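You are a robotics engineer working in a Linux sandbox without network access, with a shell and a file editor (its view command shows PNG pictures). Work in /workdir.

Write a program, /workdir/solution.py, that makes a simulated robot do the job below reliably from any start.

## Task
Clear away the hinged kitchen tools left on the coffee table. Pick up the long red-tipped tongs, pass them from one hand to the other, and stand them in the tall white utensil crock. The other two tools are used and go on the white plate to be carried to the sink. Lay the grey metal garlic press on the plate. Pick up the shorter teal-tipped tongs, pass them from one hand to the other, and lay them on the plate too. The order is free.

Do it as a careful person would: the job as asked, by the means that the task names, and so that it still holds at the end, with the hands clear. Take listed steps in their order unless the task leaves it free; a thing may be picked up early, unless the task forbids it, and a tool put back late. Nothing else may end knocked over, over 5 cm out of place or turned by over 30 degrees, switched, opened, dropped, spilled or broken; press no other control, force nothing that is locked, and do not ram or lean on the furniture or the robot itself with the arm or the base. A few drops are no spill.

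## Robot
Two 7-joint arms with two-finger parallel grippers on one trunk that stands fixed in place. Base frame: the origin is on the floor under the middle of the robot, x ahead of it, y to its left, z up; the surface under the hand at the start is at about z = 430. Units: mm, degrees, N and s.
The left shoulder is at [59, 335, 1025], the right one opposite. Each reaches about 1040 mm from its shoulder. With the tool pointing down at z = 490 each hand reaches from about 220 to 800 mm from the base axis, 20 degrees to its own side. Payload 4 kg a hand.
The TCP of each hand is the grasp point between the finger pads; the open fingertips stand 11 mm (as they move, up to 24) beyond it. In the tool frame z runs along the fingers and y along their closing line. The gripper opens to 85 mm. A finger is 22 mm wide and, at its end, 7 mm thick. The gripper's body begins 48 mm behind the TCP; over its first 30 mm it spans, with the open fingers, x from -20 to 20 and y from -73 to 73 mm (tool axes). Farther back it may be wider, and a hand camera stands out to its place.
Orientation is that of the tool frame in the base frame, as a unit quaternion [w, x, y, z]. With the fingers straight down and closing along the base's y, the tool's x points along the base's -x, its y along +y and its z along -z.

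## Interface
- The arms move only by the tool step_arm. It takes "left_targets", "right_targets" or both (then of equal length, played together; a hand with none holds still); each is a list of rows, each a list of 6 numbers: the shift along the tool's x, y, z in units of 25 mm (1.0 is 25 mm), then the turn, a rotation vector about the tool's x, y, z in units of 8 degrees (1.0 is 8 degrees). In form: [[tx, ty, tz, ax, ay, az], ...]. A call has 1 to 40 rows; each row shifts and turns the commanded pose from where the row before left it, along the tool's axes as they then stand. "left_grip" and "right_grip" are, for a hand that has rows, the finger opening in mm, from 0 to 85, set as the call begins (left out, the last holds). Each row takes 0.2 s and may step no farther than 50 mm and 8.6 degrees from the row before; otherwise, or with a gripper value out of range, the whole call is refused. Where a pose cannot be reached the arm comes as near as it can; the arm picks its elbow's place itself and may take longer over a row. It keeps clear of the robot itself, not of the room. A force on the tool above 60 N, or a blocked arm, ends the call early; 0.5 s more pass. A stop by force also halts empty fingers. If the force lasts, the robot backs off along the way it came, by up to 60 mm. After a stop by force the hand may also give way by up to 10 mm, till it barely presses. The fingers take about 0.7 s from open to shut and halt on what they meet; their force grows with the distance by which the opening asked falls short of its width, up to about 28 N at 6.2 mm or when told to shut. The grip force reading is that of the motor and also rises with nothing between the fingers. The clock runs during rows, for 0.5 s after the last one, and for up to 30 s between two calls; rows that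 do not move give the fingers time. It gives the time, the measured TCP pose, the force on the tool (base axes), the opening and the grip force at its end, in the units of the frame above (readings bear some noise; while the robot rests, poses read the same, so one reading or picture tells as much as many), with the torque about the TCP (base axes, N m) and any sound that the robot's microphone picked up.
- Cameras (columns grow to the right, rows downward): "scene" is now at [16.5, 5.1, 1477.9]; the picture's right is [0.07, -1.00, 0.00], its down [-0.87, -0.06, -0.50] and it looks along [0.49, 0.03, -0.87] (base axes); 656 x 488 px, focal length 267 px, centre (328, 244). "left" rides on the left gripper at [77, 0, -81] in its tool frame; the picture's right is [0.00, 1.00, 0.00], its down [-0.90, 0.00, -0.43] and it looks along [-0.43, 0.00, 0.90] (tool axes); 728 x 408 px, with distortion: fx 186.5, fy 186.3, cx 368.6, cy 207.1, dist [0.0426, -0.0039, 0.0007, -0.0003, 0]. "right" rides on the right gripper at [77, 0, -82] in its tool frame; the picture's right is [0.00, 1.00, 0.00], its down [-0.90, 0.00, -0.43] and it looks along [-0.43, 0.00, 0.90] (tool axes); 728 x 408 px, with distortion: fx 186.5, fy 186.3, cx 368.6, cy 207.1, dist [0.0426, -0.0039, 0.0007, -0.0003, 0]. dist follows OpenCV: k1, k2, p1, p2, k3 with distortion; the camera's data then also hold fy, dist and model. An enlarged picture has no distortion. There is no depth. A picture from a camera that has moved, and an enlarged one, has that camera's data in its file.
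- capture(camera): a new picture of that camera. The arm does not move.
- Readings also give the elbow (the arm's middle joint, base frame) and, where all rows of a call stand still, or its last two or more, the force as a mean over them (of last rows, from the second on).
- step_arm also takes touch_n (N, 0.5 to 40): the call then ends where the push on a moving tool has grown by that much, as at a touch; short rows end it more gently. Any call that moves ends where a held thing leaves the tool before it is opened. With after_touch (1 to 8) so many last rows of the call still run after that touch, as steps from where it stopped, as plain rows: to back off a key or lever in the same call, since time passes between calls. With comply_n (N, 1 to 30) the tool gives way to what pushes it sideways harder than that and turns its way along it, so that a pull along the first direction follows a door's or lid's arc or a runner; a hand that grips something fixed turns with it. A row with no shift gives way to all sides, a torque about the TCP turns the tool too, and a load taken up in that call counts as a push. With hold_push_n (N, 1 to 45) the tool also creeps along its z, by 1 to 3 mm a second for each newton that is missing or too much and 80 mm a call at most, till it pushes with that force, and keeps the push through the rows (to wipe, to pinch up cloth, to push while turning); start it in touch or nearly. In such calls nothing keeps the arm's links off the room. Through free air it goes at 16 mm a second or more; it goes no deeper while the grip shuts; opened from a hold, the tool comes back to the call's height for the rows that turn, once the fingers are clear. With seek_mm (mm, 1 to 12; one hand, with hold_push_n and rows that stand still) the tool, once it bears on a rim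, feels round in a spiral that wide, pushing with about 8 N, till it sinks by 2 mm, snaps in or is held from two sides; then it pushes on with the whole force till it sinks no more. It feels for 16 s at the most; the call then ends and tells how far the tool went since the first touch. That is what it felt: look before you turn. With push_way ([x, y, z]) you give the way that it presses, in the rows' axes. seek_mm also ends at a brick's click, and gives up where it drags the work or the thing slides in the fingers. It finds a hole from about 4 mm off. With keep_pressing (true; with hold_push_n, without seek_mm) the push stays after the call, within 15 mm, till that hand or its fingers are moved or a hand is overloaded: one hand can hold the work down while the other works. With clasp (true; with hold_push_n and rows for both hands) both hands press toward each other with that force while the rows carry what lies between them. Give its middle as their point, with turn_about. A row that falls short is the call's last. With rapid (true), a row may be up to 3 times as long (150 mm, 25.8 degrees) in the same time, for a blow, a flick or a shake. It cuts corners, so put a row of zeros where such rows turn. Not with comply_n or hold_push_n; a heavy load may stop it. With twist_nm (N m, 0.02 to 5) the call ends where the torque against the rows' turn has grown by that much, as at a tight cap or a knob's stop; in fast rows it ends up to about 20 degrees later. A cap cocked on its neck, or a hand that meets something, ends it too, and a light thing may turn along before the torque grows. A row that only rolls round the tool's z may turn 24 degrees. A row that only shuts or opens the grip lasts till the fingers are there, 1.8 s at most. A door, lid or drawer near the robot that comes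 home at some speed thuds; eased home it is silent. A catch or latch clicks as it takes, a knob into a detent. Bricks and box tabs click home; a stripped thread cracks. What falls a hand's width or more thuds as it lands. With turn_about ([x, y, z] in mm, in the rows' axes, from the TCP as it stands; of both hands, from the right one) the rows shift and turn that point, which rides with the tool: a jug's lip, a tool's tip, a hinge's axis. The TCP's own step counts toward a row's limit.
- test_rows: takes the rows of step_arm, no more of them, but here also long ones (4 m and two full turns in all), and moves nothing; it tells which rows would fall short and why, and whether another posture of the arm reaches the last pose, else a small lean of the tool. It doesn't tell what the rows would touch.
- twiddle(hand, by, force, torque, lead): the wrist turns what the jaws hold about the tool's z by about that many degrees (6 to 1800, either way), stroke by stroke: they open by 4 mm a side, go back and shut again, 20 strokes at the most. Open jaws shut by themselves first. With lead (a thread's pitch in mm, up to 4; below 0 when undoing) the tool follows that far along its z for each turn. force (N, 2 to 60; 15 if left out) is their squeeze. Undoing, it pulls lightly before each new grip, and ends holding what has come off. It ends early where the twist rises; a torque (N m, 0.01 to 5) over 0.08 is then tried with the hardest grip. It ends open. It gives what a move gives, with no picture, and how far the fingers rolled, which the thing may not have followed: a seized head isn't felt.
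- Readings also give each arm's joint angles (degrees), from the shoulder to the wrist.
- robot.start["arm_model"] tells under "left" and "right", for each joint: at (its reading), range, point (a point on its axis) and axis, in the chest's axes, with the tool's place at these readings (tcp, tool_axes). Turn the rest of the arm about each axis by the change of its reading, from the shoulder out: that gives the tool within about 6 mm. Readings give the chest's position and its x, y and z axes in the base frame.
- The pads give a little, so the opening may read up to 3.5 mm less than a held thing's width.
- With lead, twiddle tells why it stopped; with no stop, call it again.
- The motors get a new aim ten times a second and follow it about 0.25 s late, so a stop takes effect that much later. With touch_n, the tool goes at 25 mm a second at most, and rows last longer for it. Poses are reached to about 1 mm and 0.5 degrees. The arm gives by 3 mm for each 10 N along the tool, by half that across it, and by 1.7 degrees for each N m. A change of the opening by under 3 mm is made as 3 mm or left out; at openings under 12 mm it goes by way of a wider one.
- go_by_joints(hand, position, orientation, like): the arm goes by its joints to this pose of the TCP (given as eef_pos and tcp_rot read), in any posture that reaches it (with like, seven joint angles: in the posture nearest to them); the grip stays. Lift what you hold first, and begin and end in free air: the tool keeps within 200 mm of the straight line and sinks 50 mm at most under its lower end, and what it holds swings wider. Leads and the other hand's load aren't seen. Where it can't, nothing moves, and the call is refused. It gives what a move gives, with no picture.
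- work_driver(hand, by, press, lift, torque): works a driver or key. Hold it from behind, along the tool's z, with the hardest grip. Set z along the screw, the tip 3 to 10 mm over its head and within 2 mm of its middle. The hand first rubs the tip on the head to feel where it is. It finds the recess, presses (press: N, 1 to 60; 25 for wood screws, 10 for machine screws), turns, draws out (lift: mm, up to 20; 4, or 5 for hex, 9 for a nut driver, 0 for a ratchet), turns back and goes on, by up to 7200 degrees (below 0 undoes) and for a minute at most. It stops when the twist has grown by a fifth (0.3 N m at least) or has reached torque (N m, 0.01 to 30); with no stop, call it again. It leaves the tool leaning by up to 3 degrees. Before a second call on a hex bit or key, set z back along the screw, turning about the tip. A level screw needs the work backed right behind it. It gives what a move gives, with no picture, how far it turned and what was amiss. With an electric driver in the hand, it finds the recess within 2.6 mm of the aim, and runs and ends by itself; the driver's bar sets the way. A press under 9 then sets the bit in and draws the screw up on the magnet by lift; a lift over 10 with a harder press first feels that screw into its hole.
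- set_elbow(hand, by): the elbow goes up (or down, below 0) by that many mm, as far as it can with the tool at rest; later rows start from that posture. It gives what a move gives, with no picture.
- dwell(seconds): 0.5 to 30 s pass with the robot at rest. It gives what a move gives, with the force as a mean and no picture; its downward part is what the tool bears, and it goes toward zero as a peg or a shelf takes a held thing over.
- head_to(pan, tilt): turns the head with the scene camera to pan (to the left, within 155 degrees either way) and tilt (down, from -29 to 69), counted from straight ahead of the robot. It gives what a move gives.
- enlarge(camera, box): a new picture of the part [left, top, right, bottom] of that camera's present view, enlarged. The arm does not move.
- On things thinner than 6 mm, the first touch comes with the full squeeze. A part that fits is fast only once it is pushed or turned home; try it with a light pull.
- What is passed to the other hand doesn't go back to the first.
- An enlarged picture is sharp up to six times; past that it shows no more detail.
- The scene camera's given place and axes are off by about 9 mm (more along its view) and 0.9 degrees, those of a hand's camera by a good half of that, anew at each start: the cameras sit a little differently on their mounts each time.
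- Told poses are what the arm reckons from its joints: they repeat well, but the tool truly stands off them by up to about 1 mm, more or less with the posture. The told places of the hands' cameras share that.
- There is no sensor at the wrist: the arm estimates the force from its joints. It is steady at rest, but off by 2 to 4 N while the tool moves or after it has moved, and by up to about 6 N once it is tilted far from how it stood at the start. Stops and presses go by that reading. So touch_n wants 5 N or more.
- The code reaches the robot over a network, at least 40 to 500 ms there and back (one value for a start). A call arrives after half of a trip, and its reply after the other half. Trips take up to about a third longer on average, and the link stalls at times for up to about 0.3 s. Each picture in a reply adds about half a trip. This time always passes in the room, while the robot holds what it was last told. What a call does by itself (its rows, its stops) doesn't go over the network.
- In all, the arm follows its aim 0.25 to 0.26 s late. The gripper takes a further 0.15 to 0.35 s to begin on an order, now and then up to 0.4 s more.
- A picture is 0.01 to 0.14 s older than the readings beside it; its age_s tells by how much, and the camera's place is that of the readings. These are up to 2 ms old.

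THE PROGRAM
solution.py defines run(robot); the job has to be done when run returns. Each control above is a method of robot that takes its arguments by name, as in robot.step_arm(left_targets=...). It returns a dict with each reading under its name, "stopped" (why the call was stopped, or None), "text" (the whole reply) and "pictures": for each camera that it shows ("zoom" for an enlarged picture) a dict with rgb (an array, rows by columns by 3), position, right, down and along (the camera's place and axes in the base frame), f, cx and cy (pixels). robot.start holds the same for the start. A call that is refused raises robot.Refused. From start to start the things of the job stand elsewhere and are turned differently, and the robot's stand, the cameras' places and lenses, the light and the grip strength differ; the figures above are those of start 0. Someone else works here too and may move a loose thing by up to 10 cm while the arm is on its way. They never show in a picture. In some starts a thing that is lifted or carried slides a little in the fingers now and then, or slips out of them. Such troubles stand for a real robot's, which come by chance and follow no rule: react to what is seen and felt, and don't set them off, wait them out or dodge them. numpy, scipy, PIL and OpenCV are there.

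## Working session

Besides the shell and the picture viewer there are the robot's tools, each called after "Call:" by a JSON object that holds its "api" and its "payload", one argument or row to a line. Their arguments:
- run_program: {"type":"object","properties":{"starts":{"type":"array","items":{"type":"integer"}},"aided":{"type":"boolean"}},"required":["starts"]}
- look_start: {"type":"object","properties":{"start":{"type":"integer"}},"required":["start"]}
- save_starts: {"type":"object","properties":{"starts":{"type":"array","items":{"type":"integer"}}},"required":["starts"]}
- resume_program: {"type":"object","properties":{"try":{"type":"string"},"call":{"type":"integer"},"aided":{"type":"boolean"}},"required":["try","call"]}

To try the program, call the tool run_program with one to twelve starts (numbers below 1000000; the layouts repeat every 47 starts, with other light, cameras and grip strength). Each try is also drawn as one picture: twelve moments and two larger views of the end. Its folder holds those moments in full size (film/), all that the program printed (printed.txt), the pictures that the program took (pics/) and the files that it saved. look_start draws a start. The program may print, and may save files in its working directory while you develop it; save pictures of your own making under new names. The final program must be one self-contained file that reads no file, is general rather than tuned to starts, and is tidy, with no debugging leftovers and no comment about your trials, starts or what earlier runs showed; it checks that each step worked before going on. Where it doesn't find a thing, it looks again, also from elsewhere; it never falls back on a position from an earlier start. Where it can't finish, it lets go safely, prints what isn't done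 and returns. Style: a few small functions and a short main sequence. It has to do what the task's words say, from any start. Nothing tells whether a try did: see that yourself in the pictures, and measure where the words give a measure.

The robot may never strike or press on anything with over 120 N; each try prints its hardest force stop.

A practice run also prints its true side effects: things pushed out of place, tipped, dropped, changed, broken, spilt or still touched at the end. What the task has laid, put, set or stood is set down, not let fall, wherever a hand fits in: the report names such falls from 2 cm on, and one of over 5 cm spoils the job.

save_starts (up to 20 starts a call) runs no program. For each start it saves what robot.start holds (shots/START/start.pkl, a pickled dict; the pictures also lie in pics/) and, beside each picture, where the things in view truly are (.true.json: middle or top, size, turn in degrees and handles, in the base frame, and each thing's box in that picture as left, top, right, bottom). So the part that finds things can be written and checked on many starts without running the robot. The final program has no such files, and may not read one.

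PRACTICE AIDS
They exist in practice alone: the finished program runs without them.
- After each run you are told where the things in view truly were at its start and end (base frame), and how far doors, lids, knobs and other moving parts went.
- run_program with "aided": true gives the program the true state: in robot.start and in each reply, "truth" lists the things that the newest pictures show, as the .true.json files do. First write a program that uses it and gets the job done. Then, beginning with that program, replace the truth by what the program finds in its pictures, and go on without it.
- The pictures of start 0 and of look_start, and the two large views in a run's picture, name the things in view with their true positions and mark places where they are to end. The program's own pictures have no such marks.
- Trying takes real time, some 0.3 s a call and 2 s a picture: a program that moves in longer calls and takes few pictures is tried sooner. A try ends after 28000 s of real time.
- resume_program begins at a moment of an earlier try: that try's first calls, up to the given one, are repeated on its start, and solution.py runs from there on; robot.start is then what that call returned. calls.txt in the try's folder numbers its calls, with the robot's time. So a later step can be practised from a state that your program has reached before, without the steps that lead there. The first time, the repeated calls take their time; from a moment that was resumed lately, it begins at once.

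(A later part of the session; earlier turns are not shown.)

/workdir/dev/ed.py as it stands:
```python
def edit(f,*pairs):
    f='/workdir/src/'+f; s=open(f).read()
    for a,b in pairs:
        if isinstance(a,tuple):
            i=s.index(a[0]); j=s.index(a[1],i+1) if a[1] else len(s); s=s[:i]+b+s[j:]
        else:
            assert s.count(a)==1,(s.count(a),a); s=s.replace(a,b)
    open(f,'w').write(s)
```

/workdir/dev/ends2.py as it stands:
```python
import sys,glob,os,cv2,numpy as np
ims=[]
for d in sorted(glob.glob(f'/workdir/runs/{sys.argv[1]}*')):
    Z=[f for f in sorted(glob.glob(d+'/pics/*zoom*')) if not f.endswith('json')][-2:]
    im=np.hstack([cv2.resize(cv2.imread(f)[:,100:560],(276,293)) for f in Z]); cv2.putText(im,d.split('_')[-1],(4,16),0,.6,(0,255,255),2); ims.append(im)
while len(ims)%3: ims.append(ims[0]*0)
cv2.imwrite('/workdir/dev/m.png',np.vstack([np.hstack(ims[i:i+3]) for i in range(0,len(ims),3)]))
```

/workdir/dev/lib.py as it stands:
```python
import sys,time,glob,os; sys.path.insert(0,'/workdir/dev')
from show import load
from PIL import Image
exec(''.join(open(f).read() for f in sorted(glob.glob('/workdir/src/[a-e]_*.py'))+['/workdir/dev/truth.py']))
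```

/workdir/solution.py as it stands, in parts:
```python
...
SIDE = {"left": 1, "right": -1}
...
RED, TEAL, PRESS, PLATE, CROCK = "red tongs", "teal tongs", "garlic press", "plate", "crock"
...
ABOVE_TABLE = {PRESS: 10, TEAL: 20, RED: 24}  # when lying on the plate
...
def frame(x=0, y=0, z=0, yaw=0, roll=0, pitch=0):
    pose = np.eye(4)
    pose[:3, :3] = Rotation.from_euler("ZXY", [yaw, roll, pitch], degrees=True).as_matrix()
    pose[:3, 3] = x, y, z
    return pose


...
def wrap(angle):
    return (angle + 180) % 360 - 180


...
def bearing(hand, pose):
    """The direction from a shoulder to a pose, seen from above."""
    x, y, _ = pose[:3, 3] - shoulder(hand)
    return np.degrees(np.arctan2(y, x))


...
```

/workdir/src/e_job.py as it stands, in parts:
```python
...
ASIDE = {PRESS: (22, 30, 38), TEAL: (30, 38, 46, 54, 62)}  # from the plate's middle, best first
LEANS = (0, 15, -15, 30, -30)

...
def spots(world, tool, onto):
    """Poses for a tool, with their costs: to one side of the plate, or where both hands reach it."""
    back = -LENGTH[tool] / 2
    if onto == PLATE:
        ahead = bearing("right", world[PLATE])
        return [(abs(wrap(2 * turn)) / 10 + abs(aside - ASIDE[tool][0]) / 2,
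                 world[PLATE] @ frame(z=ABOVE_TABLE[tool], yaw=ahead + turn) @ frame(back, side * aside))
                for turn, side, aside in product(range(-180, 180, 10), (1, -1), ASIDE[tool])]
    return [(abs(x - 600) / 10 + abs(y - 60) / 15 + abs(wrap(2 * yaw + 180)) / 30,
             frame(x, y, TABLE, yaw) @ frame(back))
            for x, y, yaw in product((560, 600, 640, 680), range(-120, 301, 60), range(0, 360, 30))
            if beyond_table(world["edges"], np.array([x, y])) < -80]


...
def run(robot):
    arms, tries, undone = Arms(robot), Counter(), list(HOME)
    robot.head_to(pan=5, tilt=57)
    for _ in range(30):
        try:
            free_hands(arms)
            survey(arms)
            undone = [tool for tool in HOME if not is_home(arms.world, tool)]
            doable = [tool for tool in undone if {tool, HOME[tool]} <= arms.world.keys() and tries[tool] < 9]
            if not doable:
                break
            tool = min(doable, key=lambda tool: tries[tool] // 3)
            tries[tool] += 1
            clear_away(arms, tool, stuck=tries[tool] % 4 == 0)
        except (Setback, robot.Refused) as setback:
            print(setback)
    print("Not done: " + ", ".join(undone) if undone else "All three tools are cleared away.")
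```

View /workdir/dev/m.png

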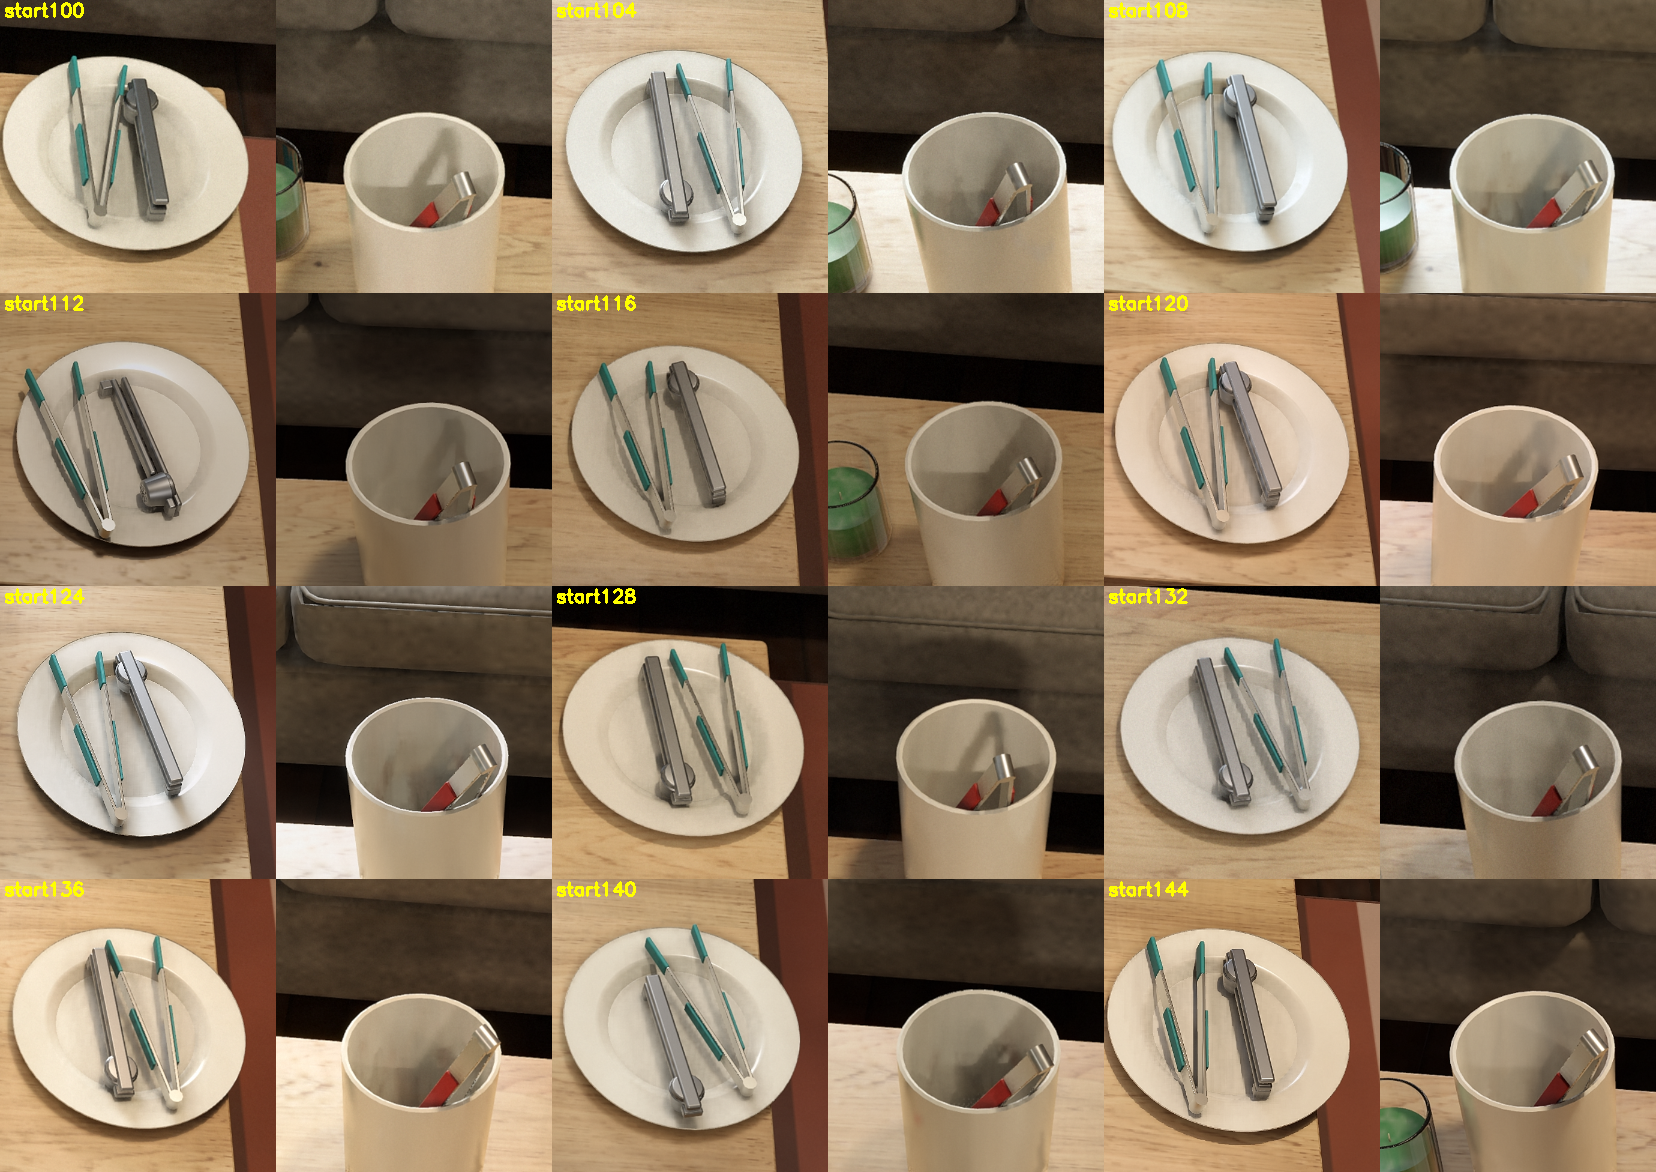

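View /workdir/runs/019_start112/film.png

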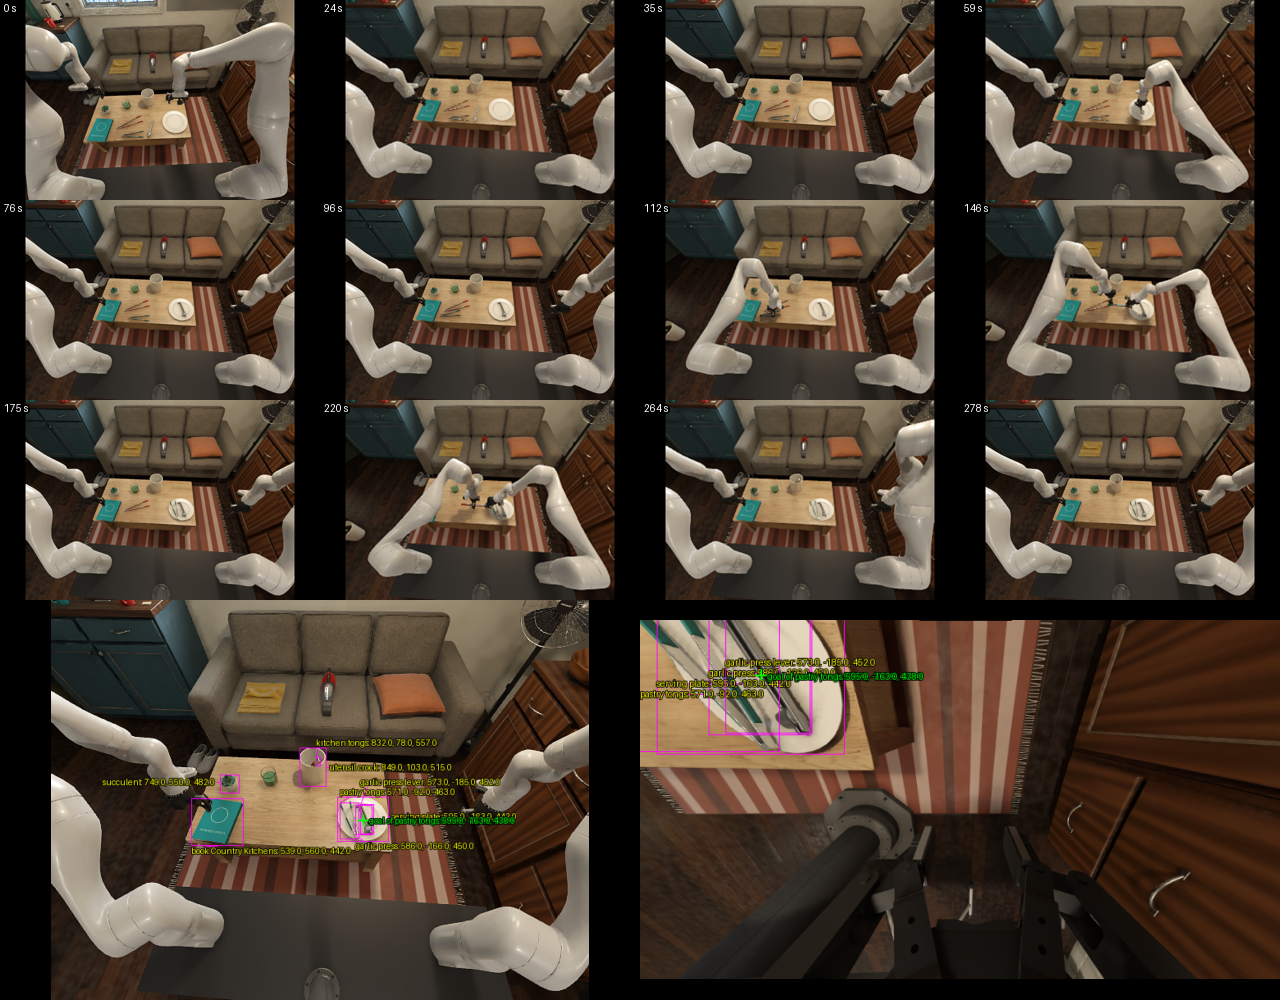

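```bash
cd /workdir && ls runs/019_start112/pics/*.png | head -40 | xargs -n1 basename | tr '\n' ' '; sed -n 18,64p runs/019_start112/calls.txt | cut -c1-170
```

```text
000_left.png 000_right.png 000_scene.png 011_left.png 019_right.png 023_scene.png 024_zoom.png 025_scene.png 026_zoom.png 030_right.png 033_right.png 042_right.png 052_scene.png 053_zoom.png 054_scene.png 055_zoom.png 058_left.png 062_left.png 072_scene.png 073_zoom.png 074_scene.png 075_zoom.png 078_left.png 082_left.png 093_right.png 111_right.png 123_scene.png 124_zoom.png 125_scene.png 126_zoom.png 129_left.png 132_left.png 143_right.png 163_left.png 164_zoom.png 179_scene.png 180_zoom.png 181_scene.png 182_zoom.png 183_scene.png 18 35.5 s enlarge
19 39.7 s capture
20 40.0 s enlarge
21 41.1 s test_rows
22 46.4 s step_arm
23 46.6 s capture
24 47.0 s test_rows
25 48.7 s step_arm
26 48.8 s capture
27 50.6 s step_arm
28 53.3 s step_arm
29 54.8 s step_arm
30 56.4 s step_arm
31 56.6 s test_rows
32 59.3 s step_arm
33 59.5 s capture
34 59.8 s test_rows
35 61.1 s step_arm
36 64.1 s step_arm
37 65.4 s step_arm
38 66.9 s step_arm
39 67.1 s test_rows
40 71.3 s step_arm
41 71.5 s capture
42 71.7 s enlarge
43 76.0 s capture
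44 76.3 s enlarge
45 77.2 s test_rows
46 80.7 s step_arm
47 80.9 s capture
48 81.3 s test_rows
49 83.0 s step_arm
50 83.2 s capture
51 84.8 s step_arm
52 87.3 s step_arm
53 89.2 s step_arm
54 90.9 s step_arm
55 92.4 s step_arm
56 92.6 s test_rows
57 96.1 s step_arm
58 96.3 s capture
59 96.6 s enlarge
60 100.2 s capture
61 100.5 s enlarge
62 101.4 s test_rows
63 105.0 s step_arm
64 105.3 s capture
```

```bash
cd /workdir/runs/019_start112/pics && python3 -c "
import cv2,numpy as np
f=['033_right','042_right','055_zoom','062_left','073_zoom','111_right']
ims=[cv2.resize(cv2.imread(n+'.png'),(656,400)) for n in f]
for i,n in zip(ims,f): cv2.putText(i,n,(4,16),0,.6,(0,255,255),2)
cv2.imwrite('/workdir/dev/m.png',np.vstack([np.hstack(ims[i:i+2]) for i in (0,2,4)]))"
```

```text
(no output)
```

View /workdir/dev/m.png

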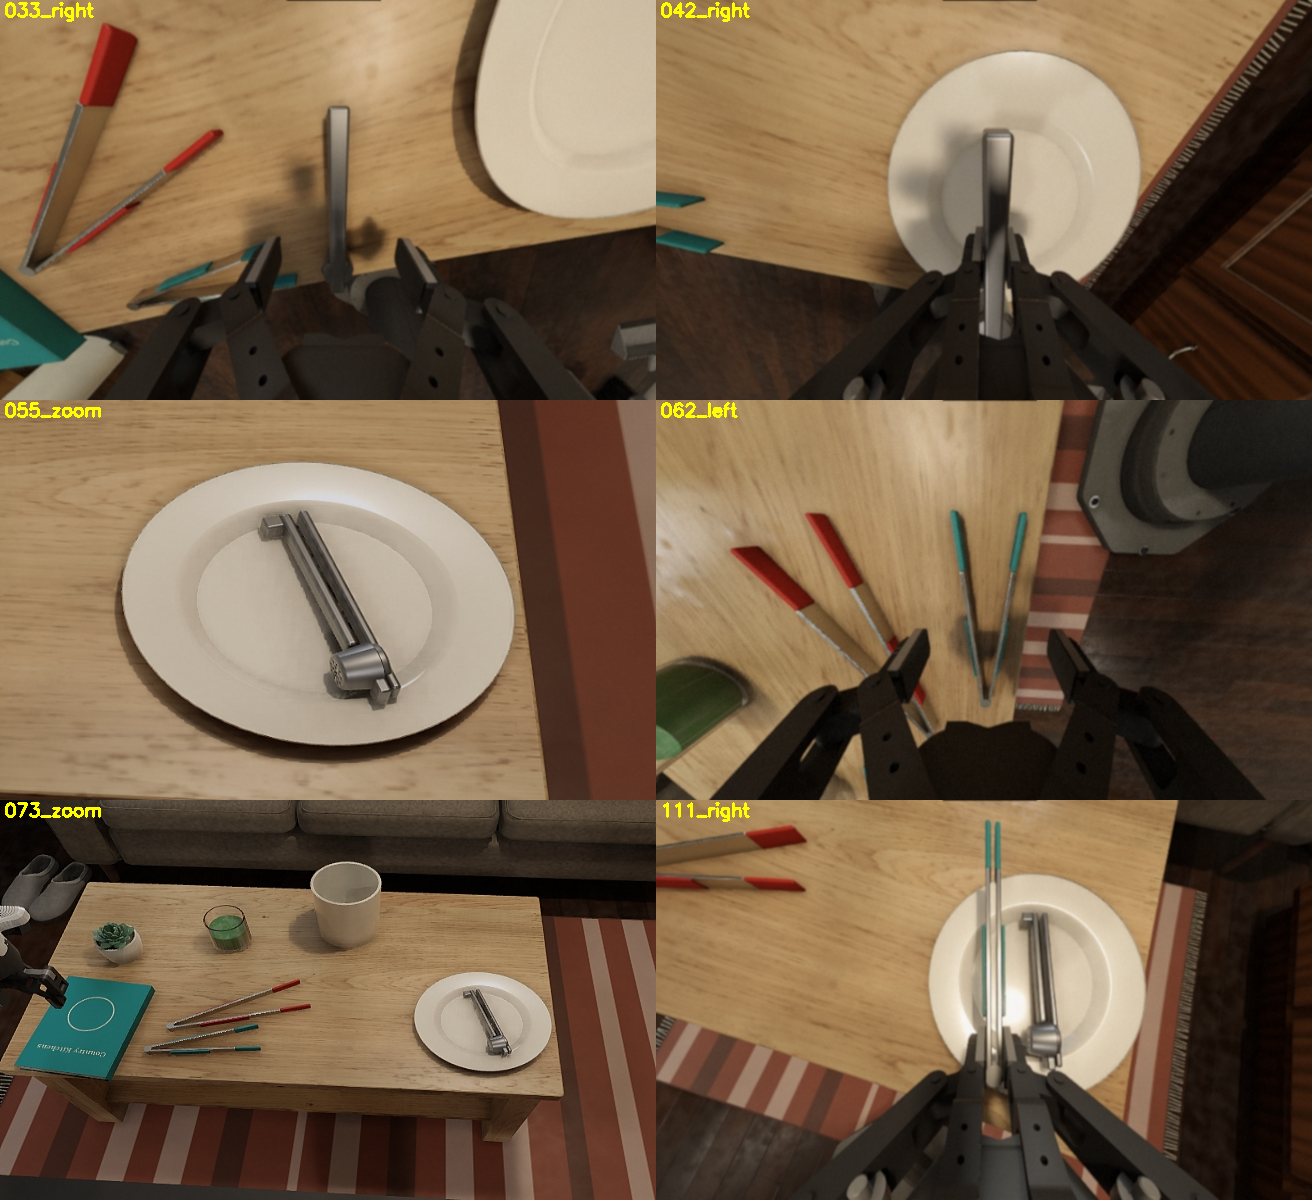

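```bash
cd /workdir && cp solution.py old/solution_019.py && python3 - <<'E'
import sys; sys.path.insert(0,'dev')
from ed import edit
edit('e_job.py',
('''        ahead = bearing("right", world[PLATE])
        return [(abs(wrap(2 * turn)) / 10 + abs(aside - ASIDE[tool][0]) / 2,
                 world[PLATE] @ frame(z=ABOVE_TABLE[tool], yaw=ahead + turn) @ frame(back, side * aside))
                for turn, side, aside in product(range(-180, 180, 10), (1, -1), ASIDE[tool])]
''','''        plate = world[PLATE] @ frame(z=ABOVE_TABLE[tool], yaw=bearing("right", world[PLATE]))
        return [(abs(turn) / 5 + (aside - ASIDE[tool][0]) / 2 + 3 * (side != HALF[tool]),
                 plate @ frame(yaw=turn) @ frame(y=SIDE[side] * aside, yaw=reverse) @ frame(back))
                for turn, reverse, side, aside in product(range(-90, 90, 10), (0, 180), SIDE, ASIDE[tool])]
'''),
('''LEANS = (''','''HALF = {PRESS: "left", TEAL: "right"}  # of the plate, if there is a choice
LEANS = ('''))
E
cat src/[a-e]_*.py > solution.py; sed -n '/^def spots/,/^def release_opening/p' solution.py; cat dev/plancheck.py | head -40
```

```text
def spots(world, tool, onto):
    """Poses for a tool, with their costs: to one side of the plate, or where both hands reach it."""
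    back = -LENGTH[tool] / 2
    if onto == PLATE:
        plate = world[PLATE] @ frame(z=ABOVE_TABLE[tool], yaw=bearing("right", world[PLATE]))
        return [(abs(turn) / 5 + (aside - ASIDE[tool][0]) / 2 + 3 * (side != HALF[tool]),
                 plate @ frame(yaw=turn) @ frame(y=SIDE[side] * aside, yaw=reverse) @ frame(back))
                for turn, reverse, side, aside in product(range(-90, 90, 10), (0, 180), SIDE, ASIDE[tool])]
    return [(abs(x - 600) / 10 + abs(y - 60) / 15 + abs(wrap(2 * yaw + 180)) / 30,
             frame(x, y, TABLE, yaw) @ frame(back))
            for x, y, yaw in product((560, 600, 640, 680), range(-120, 301, 60), range(0, 360, 30))
            if beyond_table(world["edges"], np.array([x, y])) < -80]


def release_opening(tool, on_tool):
exec(open('/workdir/dev/lib.py').read())
import common
def d(g):
    if g is None: return 'NONE'
    n=numbers(g.on_tool@DOWN); return f'{g.hand[0]} c{g.cost:.0f} s{n[0]:.0f}{"*" if one_arm(g.on_tool) else ""} y{n[3]:.0f} p{n[5]:.0f} r{g.roll}'
for s in range(47):
    t0=time.time()
    p=common.start(s)['pictures']['scene']; e=find_edges(p); w={'edges':e,'clutter':find_clutter(p,e)}; w.update(true_world(common.truth(s).values())); out=[]
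    for tool in HOME:
        hands=SIDE if tool==PRESS else [giver_for(w,tool)]
        g=(grip_to_deliver if tool==PRESS else grip_to_give)(w,tool,hands)
        out.append(d(g) if g else 'SHIFT '+d(grip_to_shift(w,tool,hands)))
        if tool==PRESS and g: w[PRESS]=best_spot(w,PRESS,g.hand,g.on_tool,PLATE)[1]
        else: del w[tool]
    if 'SHIFT' in str(out) or 'r c' in out[1]+out[2] or len(sys.argv)>1: print(s,*out,round(time.time()-t0,1),sep=' | ')
```

```bash
cd /workdir && sed -i 's/HALF\[tool\]/PLATE_HALF[tool]/; s/^HALF = {PRESS: "left", TEAL: "right"}  # of the plate, if there is a choice/PLATE_HALF = {PRESS: "left", TEAL: "right"}  # where there is a choice/; s/for _ in range(30):/for _ in range(40):/' src/e_job.py && cat src/[a-e]_*.py > solution.py && diff old/solution_019.py solution.py; awk 'length>120' solution.py; time python3 dev/plancheck.py
```

```text
589a590
> PLATE_HALF = {PRESS: "left", TEAL: "right"}  # where there is a choice
644,647c645,648
<         ahead = bearing("right", world[PLATE])
<         return [(abs(wrap(2 * turn)) / 10 + abs(aside - ASIDE[tool][0]) / 2,
<                  world[PLATE] @ frame(z=ABOVE_TABLE[tool], yaw=ahead + turn) @ frame(back, side * aside))
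<                 for turn, side, aside in product(range(-180, 180, 10), (1, -1), ASIDE[tool])]
---
>         plate = world[PLATE] @ frame(z=ABOVE_TABLE[tool], yaw=bearing("right", world[PLATE]))
>         return [(abs(turn) / 5 + (aside - ASIDE[tool][0]) / 2 + 3 * (side != PLATE_HALF[tool]),
>                  plate @ frame(yaw=turn) @ frame(y=SIDE[side] * aside, yaw=reverse) @ frame(back))
>                 for turn, reverse, side, aside in product(range(-90, 90, 10), (0, 180), SIDE, ASIDE[tool])]
867c868
<     for _ in range(30):
---
>     for _ in range(40):Traceback (most recent call last):
  File "/workdir/dev/plancheck.py", line 8, in <module>
    p=common.start(s)['pictures']['scene']; e=find_edges(p); w={'edges':e,'clutter':find_clutter(p,e)}; w.update(true_world(common.truth(s).values())); out=[]
                                              ~~~~~~~~~~^^^
  File "<string>", line 321, in find_edges
  File "<string>", line 203, in flatten
KeyError: 'clear'

real	0m0.377s
user	0m0.497s
sys	0m0.052s
```

Call:
{"api": "run_program", "payload": {
  "starts": [201,205,209,213,217,221,225,229,233,237,241,245]
}}

```text
start 201: the program ran to its end; ended at 262 s after 137 calls; force stops 0; side effects: none; picture: runs/020_start201/film.png
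truly, at the start (base frame, mm): kitchen tongs middle [565.0, 292.0, 439.0], turned 81.0 degrees; utensil crock middle [770.0, 143.0, 515.0], turned 109.0 degrees; garlic press middle [611.0, 2.0, 442.0], turned 90.0 degrees; serving plate middle [702.0, -218.0, 442.0], turned -128.0 degrees; pastry tongs middle [504.0, 138.0, 439.0], turned 85.0 degrees; garlic press lever middle [629.0, 2.0, 457.0], turned to -0.0 degrees (shut 0.0, open 150.0); pastry tongs arm middle [505.0, 166.0, 438.0], turned to -0.0 degrees (shut 0.0, open 14.0)
truly, at the end (base frame, mm): kitchen tongs middle [756.0, 117.0, 557.0], turned 125.0 degrees; utensil crock middle [770.0, 143.0, 515.0], turned 109.0 degrees; garlic press middle [701.0, -196.0, 452.0], turned 100.0 degrees; serving plate middle [702.0, -218.0, 442.0], turned -128.0 degrees; pastry tongs middle [708.0, -239.0, 459.0], turned -73.0 degrees; book Country Kitchens middle [590.0, 502.0, 442.0], turned 84.0 degrees; succulent middle [800.0, 492.0, 482.0], turned 0.0 degrees; pastry tongs arm middle [719.0, -266.0, 461.0], turned to -0.0 degrees (shut 0.0, open 14.0)
truly, parts that move: garlic press lever turns from 0 (shut) to 150 (open) degrees: -0 at the start, -0 to -0 on the way, -0 at the end; pastry tongs arm turns from 0 (shut) to 14 (open) degrees: -0 at the start, -0 to 13.5 on the way, -0 at the end; kitchen tongs arm turns from 0 (shut) to 14 (open) degrees: -0 at the start, -0 to 13.5 on the way, -0 at the end
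All three tools are cleared away.

start 205: the program ran to its end; ended at 244 s after 136 calls; force stops 0; side effects: none; picture: runs/020_start205/film.png
truly, at the start (base frame, mm): kitchen tongs middle [658.0, 198.0, 439.0], turned 6.0 degrees; utensil crock middle [882.0, 33.0, 515.0], turned -100.0 degrees; garlic press middle [497.0, 91.0, 437.0], turned 89.0 degrees; serving plate middle [639.0, -154.0, 442.0], turned 98.0 degrees; pastry tongs middle [477.0, 295.0, 439.0], turned -176.0 degrees; garlic press lever middle [514.0, 91.0, 453.0], turned to -0.0 degrees (shut 0.0, open 150.0); succulent middle [747.0, 550.0, 482.0], turned 0.0 degrees; book Country Kitchens middle [537.0, 560.0, 442.0], turned 84.0 degrees
truly, at the end (base frame, mm): kitchen tongs middle [865.0, 9.0, 557.0], turned 117.0 degrees; utensil crock middle [882.0, 33.0, 515.0], turned -100.0 degrees; garlic press middle [634.0, -133.0, 452.0], turned 107.0 degrees; serving plate middle [638.0, -154.0, 442.0], turned 98.0 degrees; pastry tongs middle [642.0, -171.0, 459.0], turned -73.0 degrees; book Country Kitchens middle [537.0, 560.0, 442.0], turned 84.0 degrees; succulent middle [747.0, 550.0, 482.0], turned 0.0 degrees
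truly, parts that move: garlic press lever turns from 0 (shut) to 150 (open) degrees: -0 at the start, -0 to -0 on the way, -0 at the end; pastry tongs arm turns from 0 (shut) to 14 (open) degrees: -0 at the start, -0 to 13.5 on the way, -0 at the end; kitchen tongs arm turns from 0 (shut) to 14 (open) degrees: -0 at the start, -0 to 13.5 on the way, -0 at the end
All three tools are cleared away.

start 209: the program ran to its end; ended at 280 s after 155 calls; force stops 0; side effects: none; picture: runs/020_start209/film.png
truly, at the start (base frame, mm): kitchen tongs middle [774.0, 154.0, 439.0], turned -87.0 degrees; utensil crock middle [798.0, 4.0, 515.0], turned 46.0 degrees; garlic press middle [606.0, -25.0, 442.0], turned -67.0 degrees; serving plate middle [820.0, -257.0, 442.0], turned -94.0 degrees; pastry tongs middle [725.0, 253.0, 439.0], turned 86.0 degrees; pastry tongs arm middle [726.0, 282.0, 439.0], turned to -0.0 degrees (shut 0.0, open 14.0); kitchen tongs arm middle [777.0, 119.0, 439.0], turned to -0.0 degrees (shut 0.0, open 14.0)
truly, at the end (base frame, mm): kitchen tongs middle [779.0, -18.0, 557.0], turned 110.0 degrees; utensil crock middle [798.0, 4.0, 515.0], turned 47.0 degrees; garlic press middle [816.0, -237.0, 452.0], turned -84.0 degrees; serving plate middle [820.0, -257.0, 442.0], turned -94.0 degrees; pastry tongs middle [821.0, -282.0, 459.0], turned -84.0 degrees; book Country Kitchens middle [640.0, 475.0, 442.0], turned 84.0 degrees
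truly, parts that move: pastry tongs arm turns from 0 (shut) to 14 (open) degrees: -0 at the start, -0 to 13.5 on the way, -0 at the end; kitchen tongs arm turns from 0 (shut) to 14 (open) degrees: -0 at the start, -0 to 13.5 on the way, -0 at the end; garlic press lever turns from 0 (shut) to 150 (open) degrees: -0 at the start, -0 to -0 on the way, -0 at the end
All three tools are cleared away.

start 213: the program ran to its end; ended at 353 s after 185 calls; force stops 0; side effects: none; picture: runs/020_start213/film.png
truly, at the start (base frame, mm): kitchen tongs middle [738.0, 225.0, 439.0], turned 0.0 degrees; utensil crock middle [907.0, 120.0, 515.0], turned -41.0 degrees; garlic press middle [868.0, -92.0, 442.0], turned -46.0 degrees; serving plate middle [603.0, -208.0, 442.0], turned -98.0 degrees; pastry tongs middle [599.0, 258.0, 439.0], turned 97.0 degrees; book Country Kitchens middle [673.0, 510.0, 442.0], turned 84.0 degrees; pastry tongs arm middle [593.0, 286.0, 439.0], turned to -0.0 degrees (shut 0.0, open 14.0); kitchen tongs arm middle [773.0, 227.0, 439.0], turned to -0.0 degrees (shut 0.0, open 14.0); succulent middle [883.0, 500.0, 482.0], turned 0.0 degrees
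truly, at the end (base frame, mm): kitchen tongs middle [891.0, 95.0, 557.0], turned 118.0 degrees; utensil crock middle [907.0, 120.0, 515.0], turned -41.0 degrees; garlic press middle [594.0, -187.0, 452.0], turned -77.0 degrees; serving plate middle [603.0, -208.0, 442.0], turned -98.0 degrees; pastry tongs middle [603.0, -225.0, 459.0], turned -77.0 degrees; book Country Kitchens middle [673.0, 510.0, 442.0], turned 84.0 degrees; pastry tongs arm middle [612.0, -252.0, 460.0], turned to -0.0 degrees (shut 0.0, open 14.0); garlic press lever middle [576.0, -192.0, 465.0], turned to -0.0 degrees (shut 0.0, open 150.0)
truly, parts that move: pastry tongs arm turns from 0 (shut) to 14 (open) degrees: -0 at the start, -0 to 13.5 on the way, -0 at the end; kitchen tongs arm turns from 0 (shut) to 14 (open) degrees: -0 at the start, -0 to 13.5 on the way, -0 at the end; garlic press lever turns from 0 (shut) to 150 (open) degrees: -0 at the start, -0 to -0 on the way, -0 at the end
no way to grip the garlic press
All three tools are cleared away.

start 217: the program ran to its end; ended at 308 s after 159 calls; force stops 0; side effects: none; picture: runs/020_start217/film.png
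truly, at the start (base frame, mm): kitchen tongs middle [732.0, 175.0, 439.0], turned 0.0 degrees; utensil crock middle [880.0, 31.0, 515.0], turned -51.0 degrees; garlic press middle [666.0, -38.0, 442.0], turned 101.0 degrees; serving plate middle [634.0, -271.0, 442.0], turned 92.0 degrees; pastry tongs middle [549.0, 149.0, 439.0], turned 172.0 degrees; pastry tongs arm middle [521.0, 151.0, 439.0], turned to -0.0 degrees (shut 0.0, open 14.0)
truly, at the end (base frame, mm): kitchen tongs middle [863.0, 4.0, 558.0], turned 115.0 degrees; utensil crock middle [880.0, 31.0, 515.0], turned -51.0 degrees; garlic press middle [633.0, -248.0, 452.0], turned 96.0 degrees; serving plate middle [633.0, -271.0, 442.0], turned 92.0 degrees; pastry tongs middle [634.0, -289.0, 459.0], turned -84.0 degrees; book Country Kitchens middle [667.0, 460.0, 442.0], turned 84.0 degrees; pastry tongs arm middle [639.0, -317.0, 460.0], turned to -0.0 degrees (shut 0.0, open 14.0); garlic press lever middle [652.0, -247.0, 465.0], turned to -0.0 degrees (shut 0.0, open 150.0)
truly, parts that move: pastry tongs arm turns from 0 (shut) to 14 (open) degrees: -0 at the start, -0 to 13.5 on the way, -0 at the end; garlic press lever turns from 0 (shut) to 150 (open) degrees: -0 at the start, -0 to -0 on the way, -0 at the end; kitchen tongs arm turns from 0 (shut) to 14 (open) degrees: -0 at the start, -0 to 13.5 on the way, -0 at the end
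All three tools are cleared away.

start 221: the program ran to its end; ended at 263 s after 160 calls; force stops 0; side effects: none; picture: runs/020_start221/film.png
truly, at the start (base frame, mm): kitchen tongs middle [748.0, 206.0, 439.0], turned 11.0 degrees; utensil crock middle [902.0, 149.0, 515.0], turned 105.0 degrees; garlic press middle [493.0, 73.0, 442.0], turned 54.0 degrees; serving plate middle [749.0, -212.0, 442.0], turned 31.0 degrees; pastry tongs middle [486.0, 283.0, 439.0], turned 28.0 degrees; pastry tongs arm middle [510.0, 298.0, 439.0], turned to -0.0 degrees (shut 0.0, open 14.0); garlic press lever middle [507.0, 63.0, 457.0], turned to -0.0 degrees (shut 0.0, open 150.0); book Country Kitchens middle [658.0, 510.0, 442.0], turned 84.0 degrees
truly, at the end (base frame, mm): kitchen tongs middle [887.0, 122.0, 557.0], turned 121.0 degrees; utensil crock middle [902.0, 149.0, 515.0], turned 105.0 degrees; garlic press middle [747.0, -190.0, 452.0], turned 100.0 degrees; serving plate middle [748.0, -212.0, 442.0], turned 31.0 degrees; pastry tongs middle [749.0, -229.0, 459.0], turned -79.0 degrees; book Country Kitchens middle [658.0, 510.0, 442.0], turned 84.0 degrees
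truly, parts that move: pastry tongs arm turns from 0 (shut) to 14 (open) degrees: -0 at the start, -0 to 13.5 on the way, -0 at the end; garlic press lever turns from 0 (shut) to 150 (open) degrees: -0 at the start, -0 to -0 on the way, -0 at the end; kitchen tongs arm turns from 0 (shut) to 14 (open) degrees: -0 at the start, -0 to 13.5 on the way, -0 at the end
All three tools are cleared away.

start 225: the program ran to its end; ended at 266 s after 163 calls; force stops 0; side effects: none; picture: runs/020_start225/film.png
truly, at the start (base frame, mm): kitchen tongs middle [598.0, 262.0, 439.0], turned -6.0 degrees; utensil crock middle [802.0, 124.0, 515.0], turned -96.0 degrees; garlic press middle [501.0, -43.0, 442.0], turned 176.0 degrees; serving plate middle [868.0, -218.0, 442.0], turned 108.0 degrees; pastry tongs middle [448.0, 167.0, 439.0], turned -3.0 degrees; garlic press lever middle [502.0, -25.0, 457.0], turned to -0.0 degrees (shut 0.0, open 150.0)
truly, at the end (base frame, mm): kitchen tongs middle [793.0, 94.0, 557.0], turned 130.0 degrees; utensil crock middle [802.0, 124.0, 515.0], turned -96.0 degrees; garlic press middle [863.0, -195.0, 452.0], turned -82.0 degrees; serving plate middle [868.0, -218.0, 442.0], turned 108.0 degrees; pastry tongs middle [871.0, -234.0, 459.0], turned -81.0 degrees; book Country Kitchens middle [624.0, 510.0, 442.0], turned 84.0 degrees
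truly, parts that move: garlic press lever turns from 0 (shut) to 150 (open) degrees: -0 at the start, -0 to -0 on the way, -0 at the end; kitchen tongs arm turns from 0 (shut) to 14 (open) degrees: -0 at the start, -0 to 13.5 on the way, -0 at the end; pastry tongs arm turns from 0 (shut) to 14 (open) degrees: -0 at the start, -0 to 13.5 on the way, -0 at the end
All three tools are cleared away.

start 229: the program ran to its end; ended at 265 s after 157 calls; force stops 0; side effects: none; picture: runs/020_start229/film.png
truly, at the start (base frame, mm): kitchen tongs middle [765.0, 180.0, 439.0], turned 179.0 degrees; utensil crock middle [896.0, -42.0, 515.0], turned -153.0 degrees; garlic press middle [558.0, 0.0, 442.0], turned 72.0 degrees; serving plate middle [616.0, -292.0, 442.0], turned -103.0 degrees; pastry tongs middle [525.0, 197.0, 439.0], turned 126.0 degrees
truly, at the end (base frame, mm): kitchen tongs middle [877.0, -64.0, 557.0], turned 112.0 degrees; utensil crock middle [896.0, -42.0, 515.0], turned -153.0 degrees; garlic press middle [614.0, -272.0, 452.0], turned -86.0 degrees; serving plate middle [616.0, -292.0, 442.0], turned -103.0 degrees; pastry tongs middle [616.0, -319.0, 459.0], turned -86.0 degrees; book Country Kitchens middle [590.0, 400.0, 442.0], turned 84.0 degrees; pastry tongs arm middle [620.0, -347.0, 461.0], turned to -0.0 degrees (shut 0.0, open 14.0); garlic press lever middle [595.0, -274.0, 465.0], turned to -0.0 degrees (shut 0.0, open 150.0); succulent middle [800.0, 390.0, 482.0], turned 0.0 degrees
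truly, parts that move: pastry tongs arm turns from 0 (shut) to 14 (open) degrees: -0 at the start, -0 to 13.5 on the way, -0 at the end; garlic press lever turns from 0 (shut) to 150 (open) degrees: -0 at the start, -0 to -0 on the way, -0 at the end; kitchen tongs arm turns from 0 (shut) to 14 (open) degrees: -0 at the start, -0 to 13.5 on the way, -0 at the end
All three tools are cleared away.

start 233: the program ran to its end; ended at 225 s after 136 calls; force stops 0; side effects: none; picture: runs/020_start233/film.png
truly, at the start (base frame, mm): kitchen tongs middle [633.0, 160.0, 439.0], turned 90.0 degrees; utensil crock middle [914.0, 106.0, 515.0], turned 145.0 degrees; garlic press middle [618.0, 43.0, 442.0], turned -68.0 degrees; serving plate middle [560.0, -226.0, 442.0], turned -159.0 degrees; pastry tongs middle [548.0, 334.0, 439.0], turned -116.0 degrees; garlic press lever middle [601.0, 36.0, 457.0], turned to -0.0 degrees (shut 0.0, open 150.0)
truly, at the end (base frame, mm): kitchen tongs middle [900.0, 79.0, 558.0], turned 122.0 degrees; utensil crock middle [914.0, 106.0, 515.0], turned 145.0 degrees; garlic press middle [554.0, -207.0, 452.0], turned -78.0 degrees; serving plate middle [560.0, -226.0, 442.0], turned -159.0 degrees; pastry tongs middle [563.0, -244.0, 459.0], turned -78.0 degrees; book Country Kitchens middle [646.0, 510.0, 442.0], turned 84.0 degrees; pastry tongs arm middle [571.0, -272.0, 460.0], turned to -0.0 degrees (shut 0.0, open 14.0); garlic press lever middle [535.0, -212.0, 465.0], turned to -0.0 degrees (shut 0.0, open 150.0)
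truly, parts that move: garlic press lever turns from 0 (shut) to 150 (open) degrees: -0 at the start, -0 to -0 on the way, -0 at the end; pastry tongs arm turns from 0 (shut) to 14 (open) degrees: -0 at the start, -0 to 13.5 on the way, -0 at the end; kitchen tongs arm turns from 0 (shut) to 14 (open) degrees: -0 at the start, -0 to 13.5 on the way, -0 at the end
All three tools are cleared away.

start 237: the program ran to its end; ended at 278 s after 138 calls; force stops 0; side effects: none; picture: runs/020_start237/film.png
truly, at the start (base frame, mm): kitchen tongs middle [632.0, 237.0, 439.0], turned -151.0 degrees; utensil crock middle [859.0, 90.0, 515.0], turned 118.0 degrees; garlic press middle [518.0, 60.0, 442.0], turned 94.0 degrees; serving plate middle [693.0, -191.0, 442.0], turned 17.0 degrees; pastry tongs middle [489.0, 248.0, 439.0], turned 177.0 degrees
truly, at the end (base frame, mm): kitchen tongs middle [847.0, 63.0, 557.0], turned 126.0 degrees; utensil crock middle [859.0, 90.0, 515.0], turned 118.0 degrees; garlic press middle [692.0, -170.0, 452.0], turned 104.0 degrees; serving plate middle [693.0, -191.0, 442.0], turned 17.0 degrees; pastry tongs middle [696.0, -209.0, 459.0], turned -77.0 degrees; book Country Kitchens middle [607.0, 510.0, 442.0], turned 84.0 degrees; succulent middle [817.0, 500.0, 482.0], turned 0.0 degrees
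truly, parts that move: pastry tongs arm turns from 0 (shut) to 14 (open) degrees: -0 at the start, -0 to 13.5 on the way, -0 at the end; kitchen tongs arm turns from 0 (shut) to 14 (open) degrees: -0 at the start, -0 to 13.5 on the way, -0 at the end; garlic press lever turns from 0 (shut) to 150 (open) degrees: -0 at the start, -0 to -0 on the way, -0 at the end
All three tools are cleared away.

start 241: the program ran to its end; ended at 363 s after 212 calls; force stops 0; side effects: none; picture: runs/020_start241/film.png
truly, at the start (base frame, mm): kitchen tongs middle [718.0, 175.0, 439.0], turned 0.0 degrees; utensil crock middle [847.0, 84.0, 515.0], turned -49.0 degrees; garlic press middle [486.0, 103.0, 442.0], turned 136.0 degrees; serving plate middle [869.0, -282.0, 442.0], turned 177.0 degrees; pastry tongs middle [616.0, 233.0, 439.0], turned 178.0 degrees
truly, at the end (base frame, mm): kitchen tongs middle [816.0, 86.0, 557.0], turned -63.0 degrees; utensil crock middle [847.0, 84.0, 515.0], turned -49.0 degrees; garlic press middle [867.0, -261.0, 453.0], turned 93.0 degrees; serving plate middle [869.0, -282.0, 442.0], turned 177.0 degrees; pastry tongs middle [868.0, -307.0, 459.0], turned -86.0 degrees; book Country Kitchens middle [653.0, 460.0, 442.0], turned 84.0 degrees
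truly, parts that move: pastry tongs arm turns from 0 (shut) to 14 (open) degrees: -0 at the start, -0 to 13.5 on the way, -0 at the end; garlic press lever turns from 0 (shut) to 150 (open) degrees: -0 at the start, -0 to -0 on the way, -0 at the end; kitchen tongs arm turns from 0 (shut) to 14 (open) degrees: -0 at the start, -0 to 13.5 on the way, -0 at the end
no way to grip the red tongs
the red tongs slipped out of the right hand
All three tools are cleared away.

start 245: the program ran to its end; ended at 246 s after 135 calls; force stops 0; side effects: none; picture: runs/020_start245/film.png
truly, at the start (base frame, mm): kitchen tongs middle [631.0, 273.0, 439.0], turned -1.0 degrees; utensil crock middle [874.0, 224.0, 515.0], turned -42.0 degrees; garlic press middle [770.0, 85.0, 442.0], turned -97.0 degrees; serving plate middle [654.0, -131.0, 442.0], turned -151.0 degrees; pastry tongs middle [528.0, 224.0, 439.0], turned 161.0 degrees
truly, at the end (base frame, mm): kitchen tongs middle [860.0, 196.0, 557.0], turned 123.0 degrees; utensil crock middle [874.0, 224.0, 515.0], turned -42.0 degrees; garlic press middle [648.0, -108.0, 452.0], turned -81.0 degrees; serving plate middle [654.0, -131.0, 442.0], turned -151.0 degrees; pastry tongs middle [657.0, -157.0, 459.0], turned -71.0 degrees; book Country Kitchens middle [640.0, 608.0, 442.0], turned 84.0 degrees
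truly, parts that move: pastry tongs arm turns from 0 (shut) to 14 (open) degrees: -0 at the start, -0 to 13.5 on the way, -0 at the end; kitchen tongs arm turns from 0 (shut) to 14 (open) degrees: -0 at the start, -0 to 13.5 on the way, -0 at the end; garlic press lever turns from 0 (shut) to 150 (open) degrees: -0 at the start, -0 to -0 on the way, -0 at the end
All three tools are cleared away.
```

```bash
cd /workdir && cat src/[a-e]_*.py | cmp - solution.py && cmp solution.py runs/020_start241/solution.py && echo same; ls runs | tail -13; python3 dev/ends2.py 020
```

```text
same
019_start144
020_start201
020_start205
020_start209
020_start213
020_start217
020_start221
020_start225
020_start229
020_start233
020_start237
020_start241
020_start245
```

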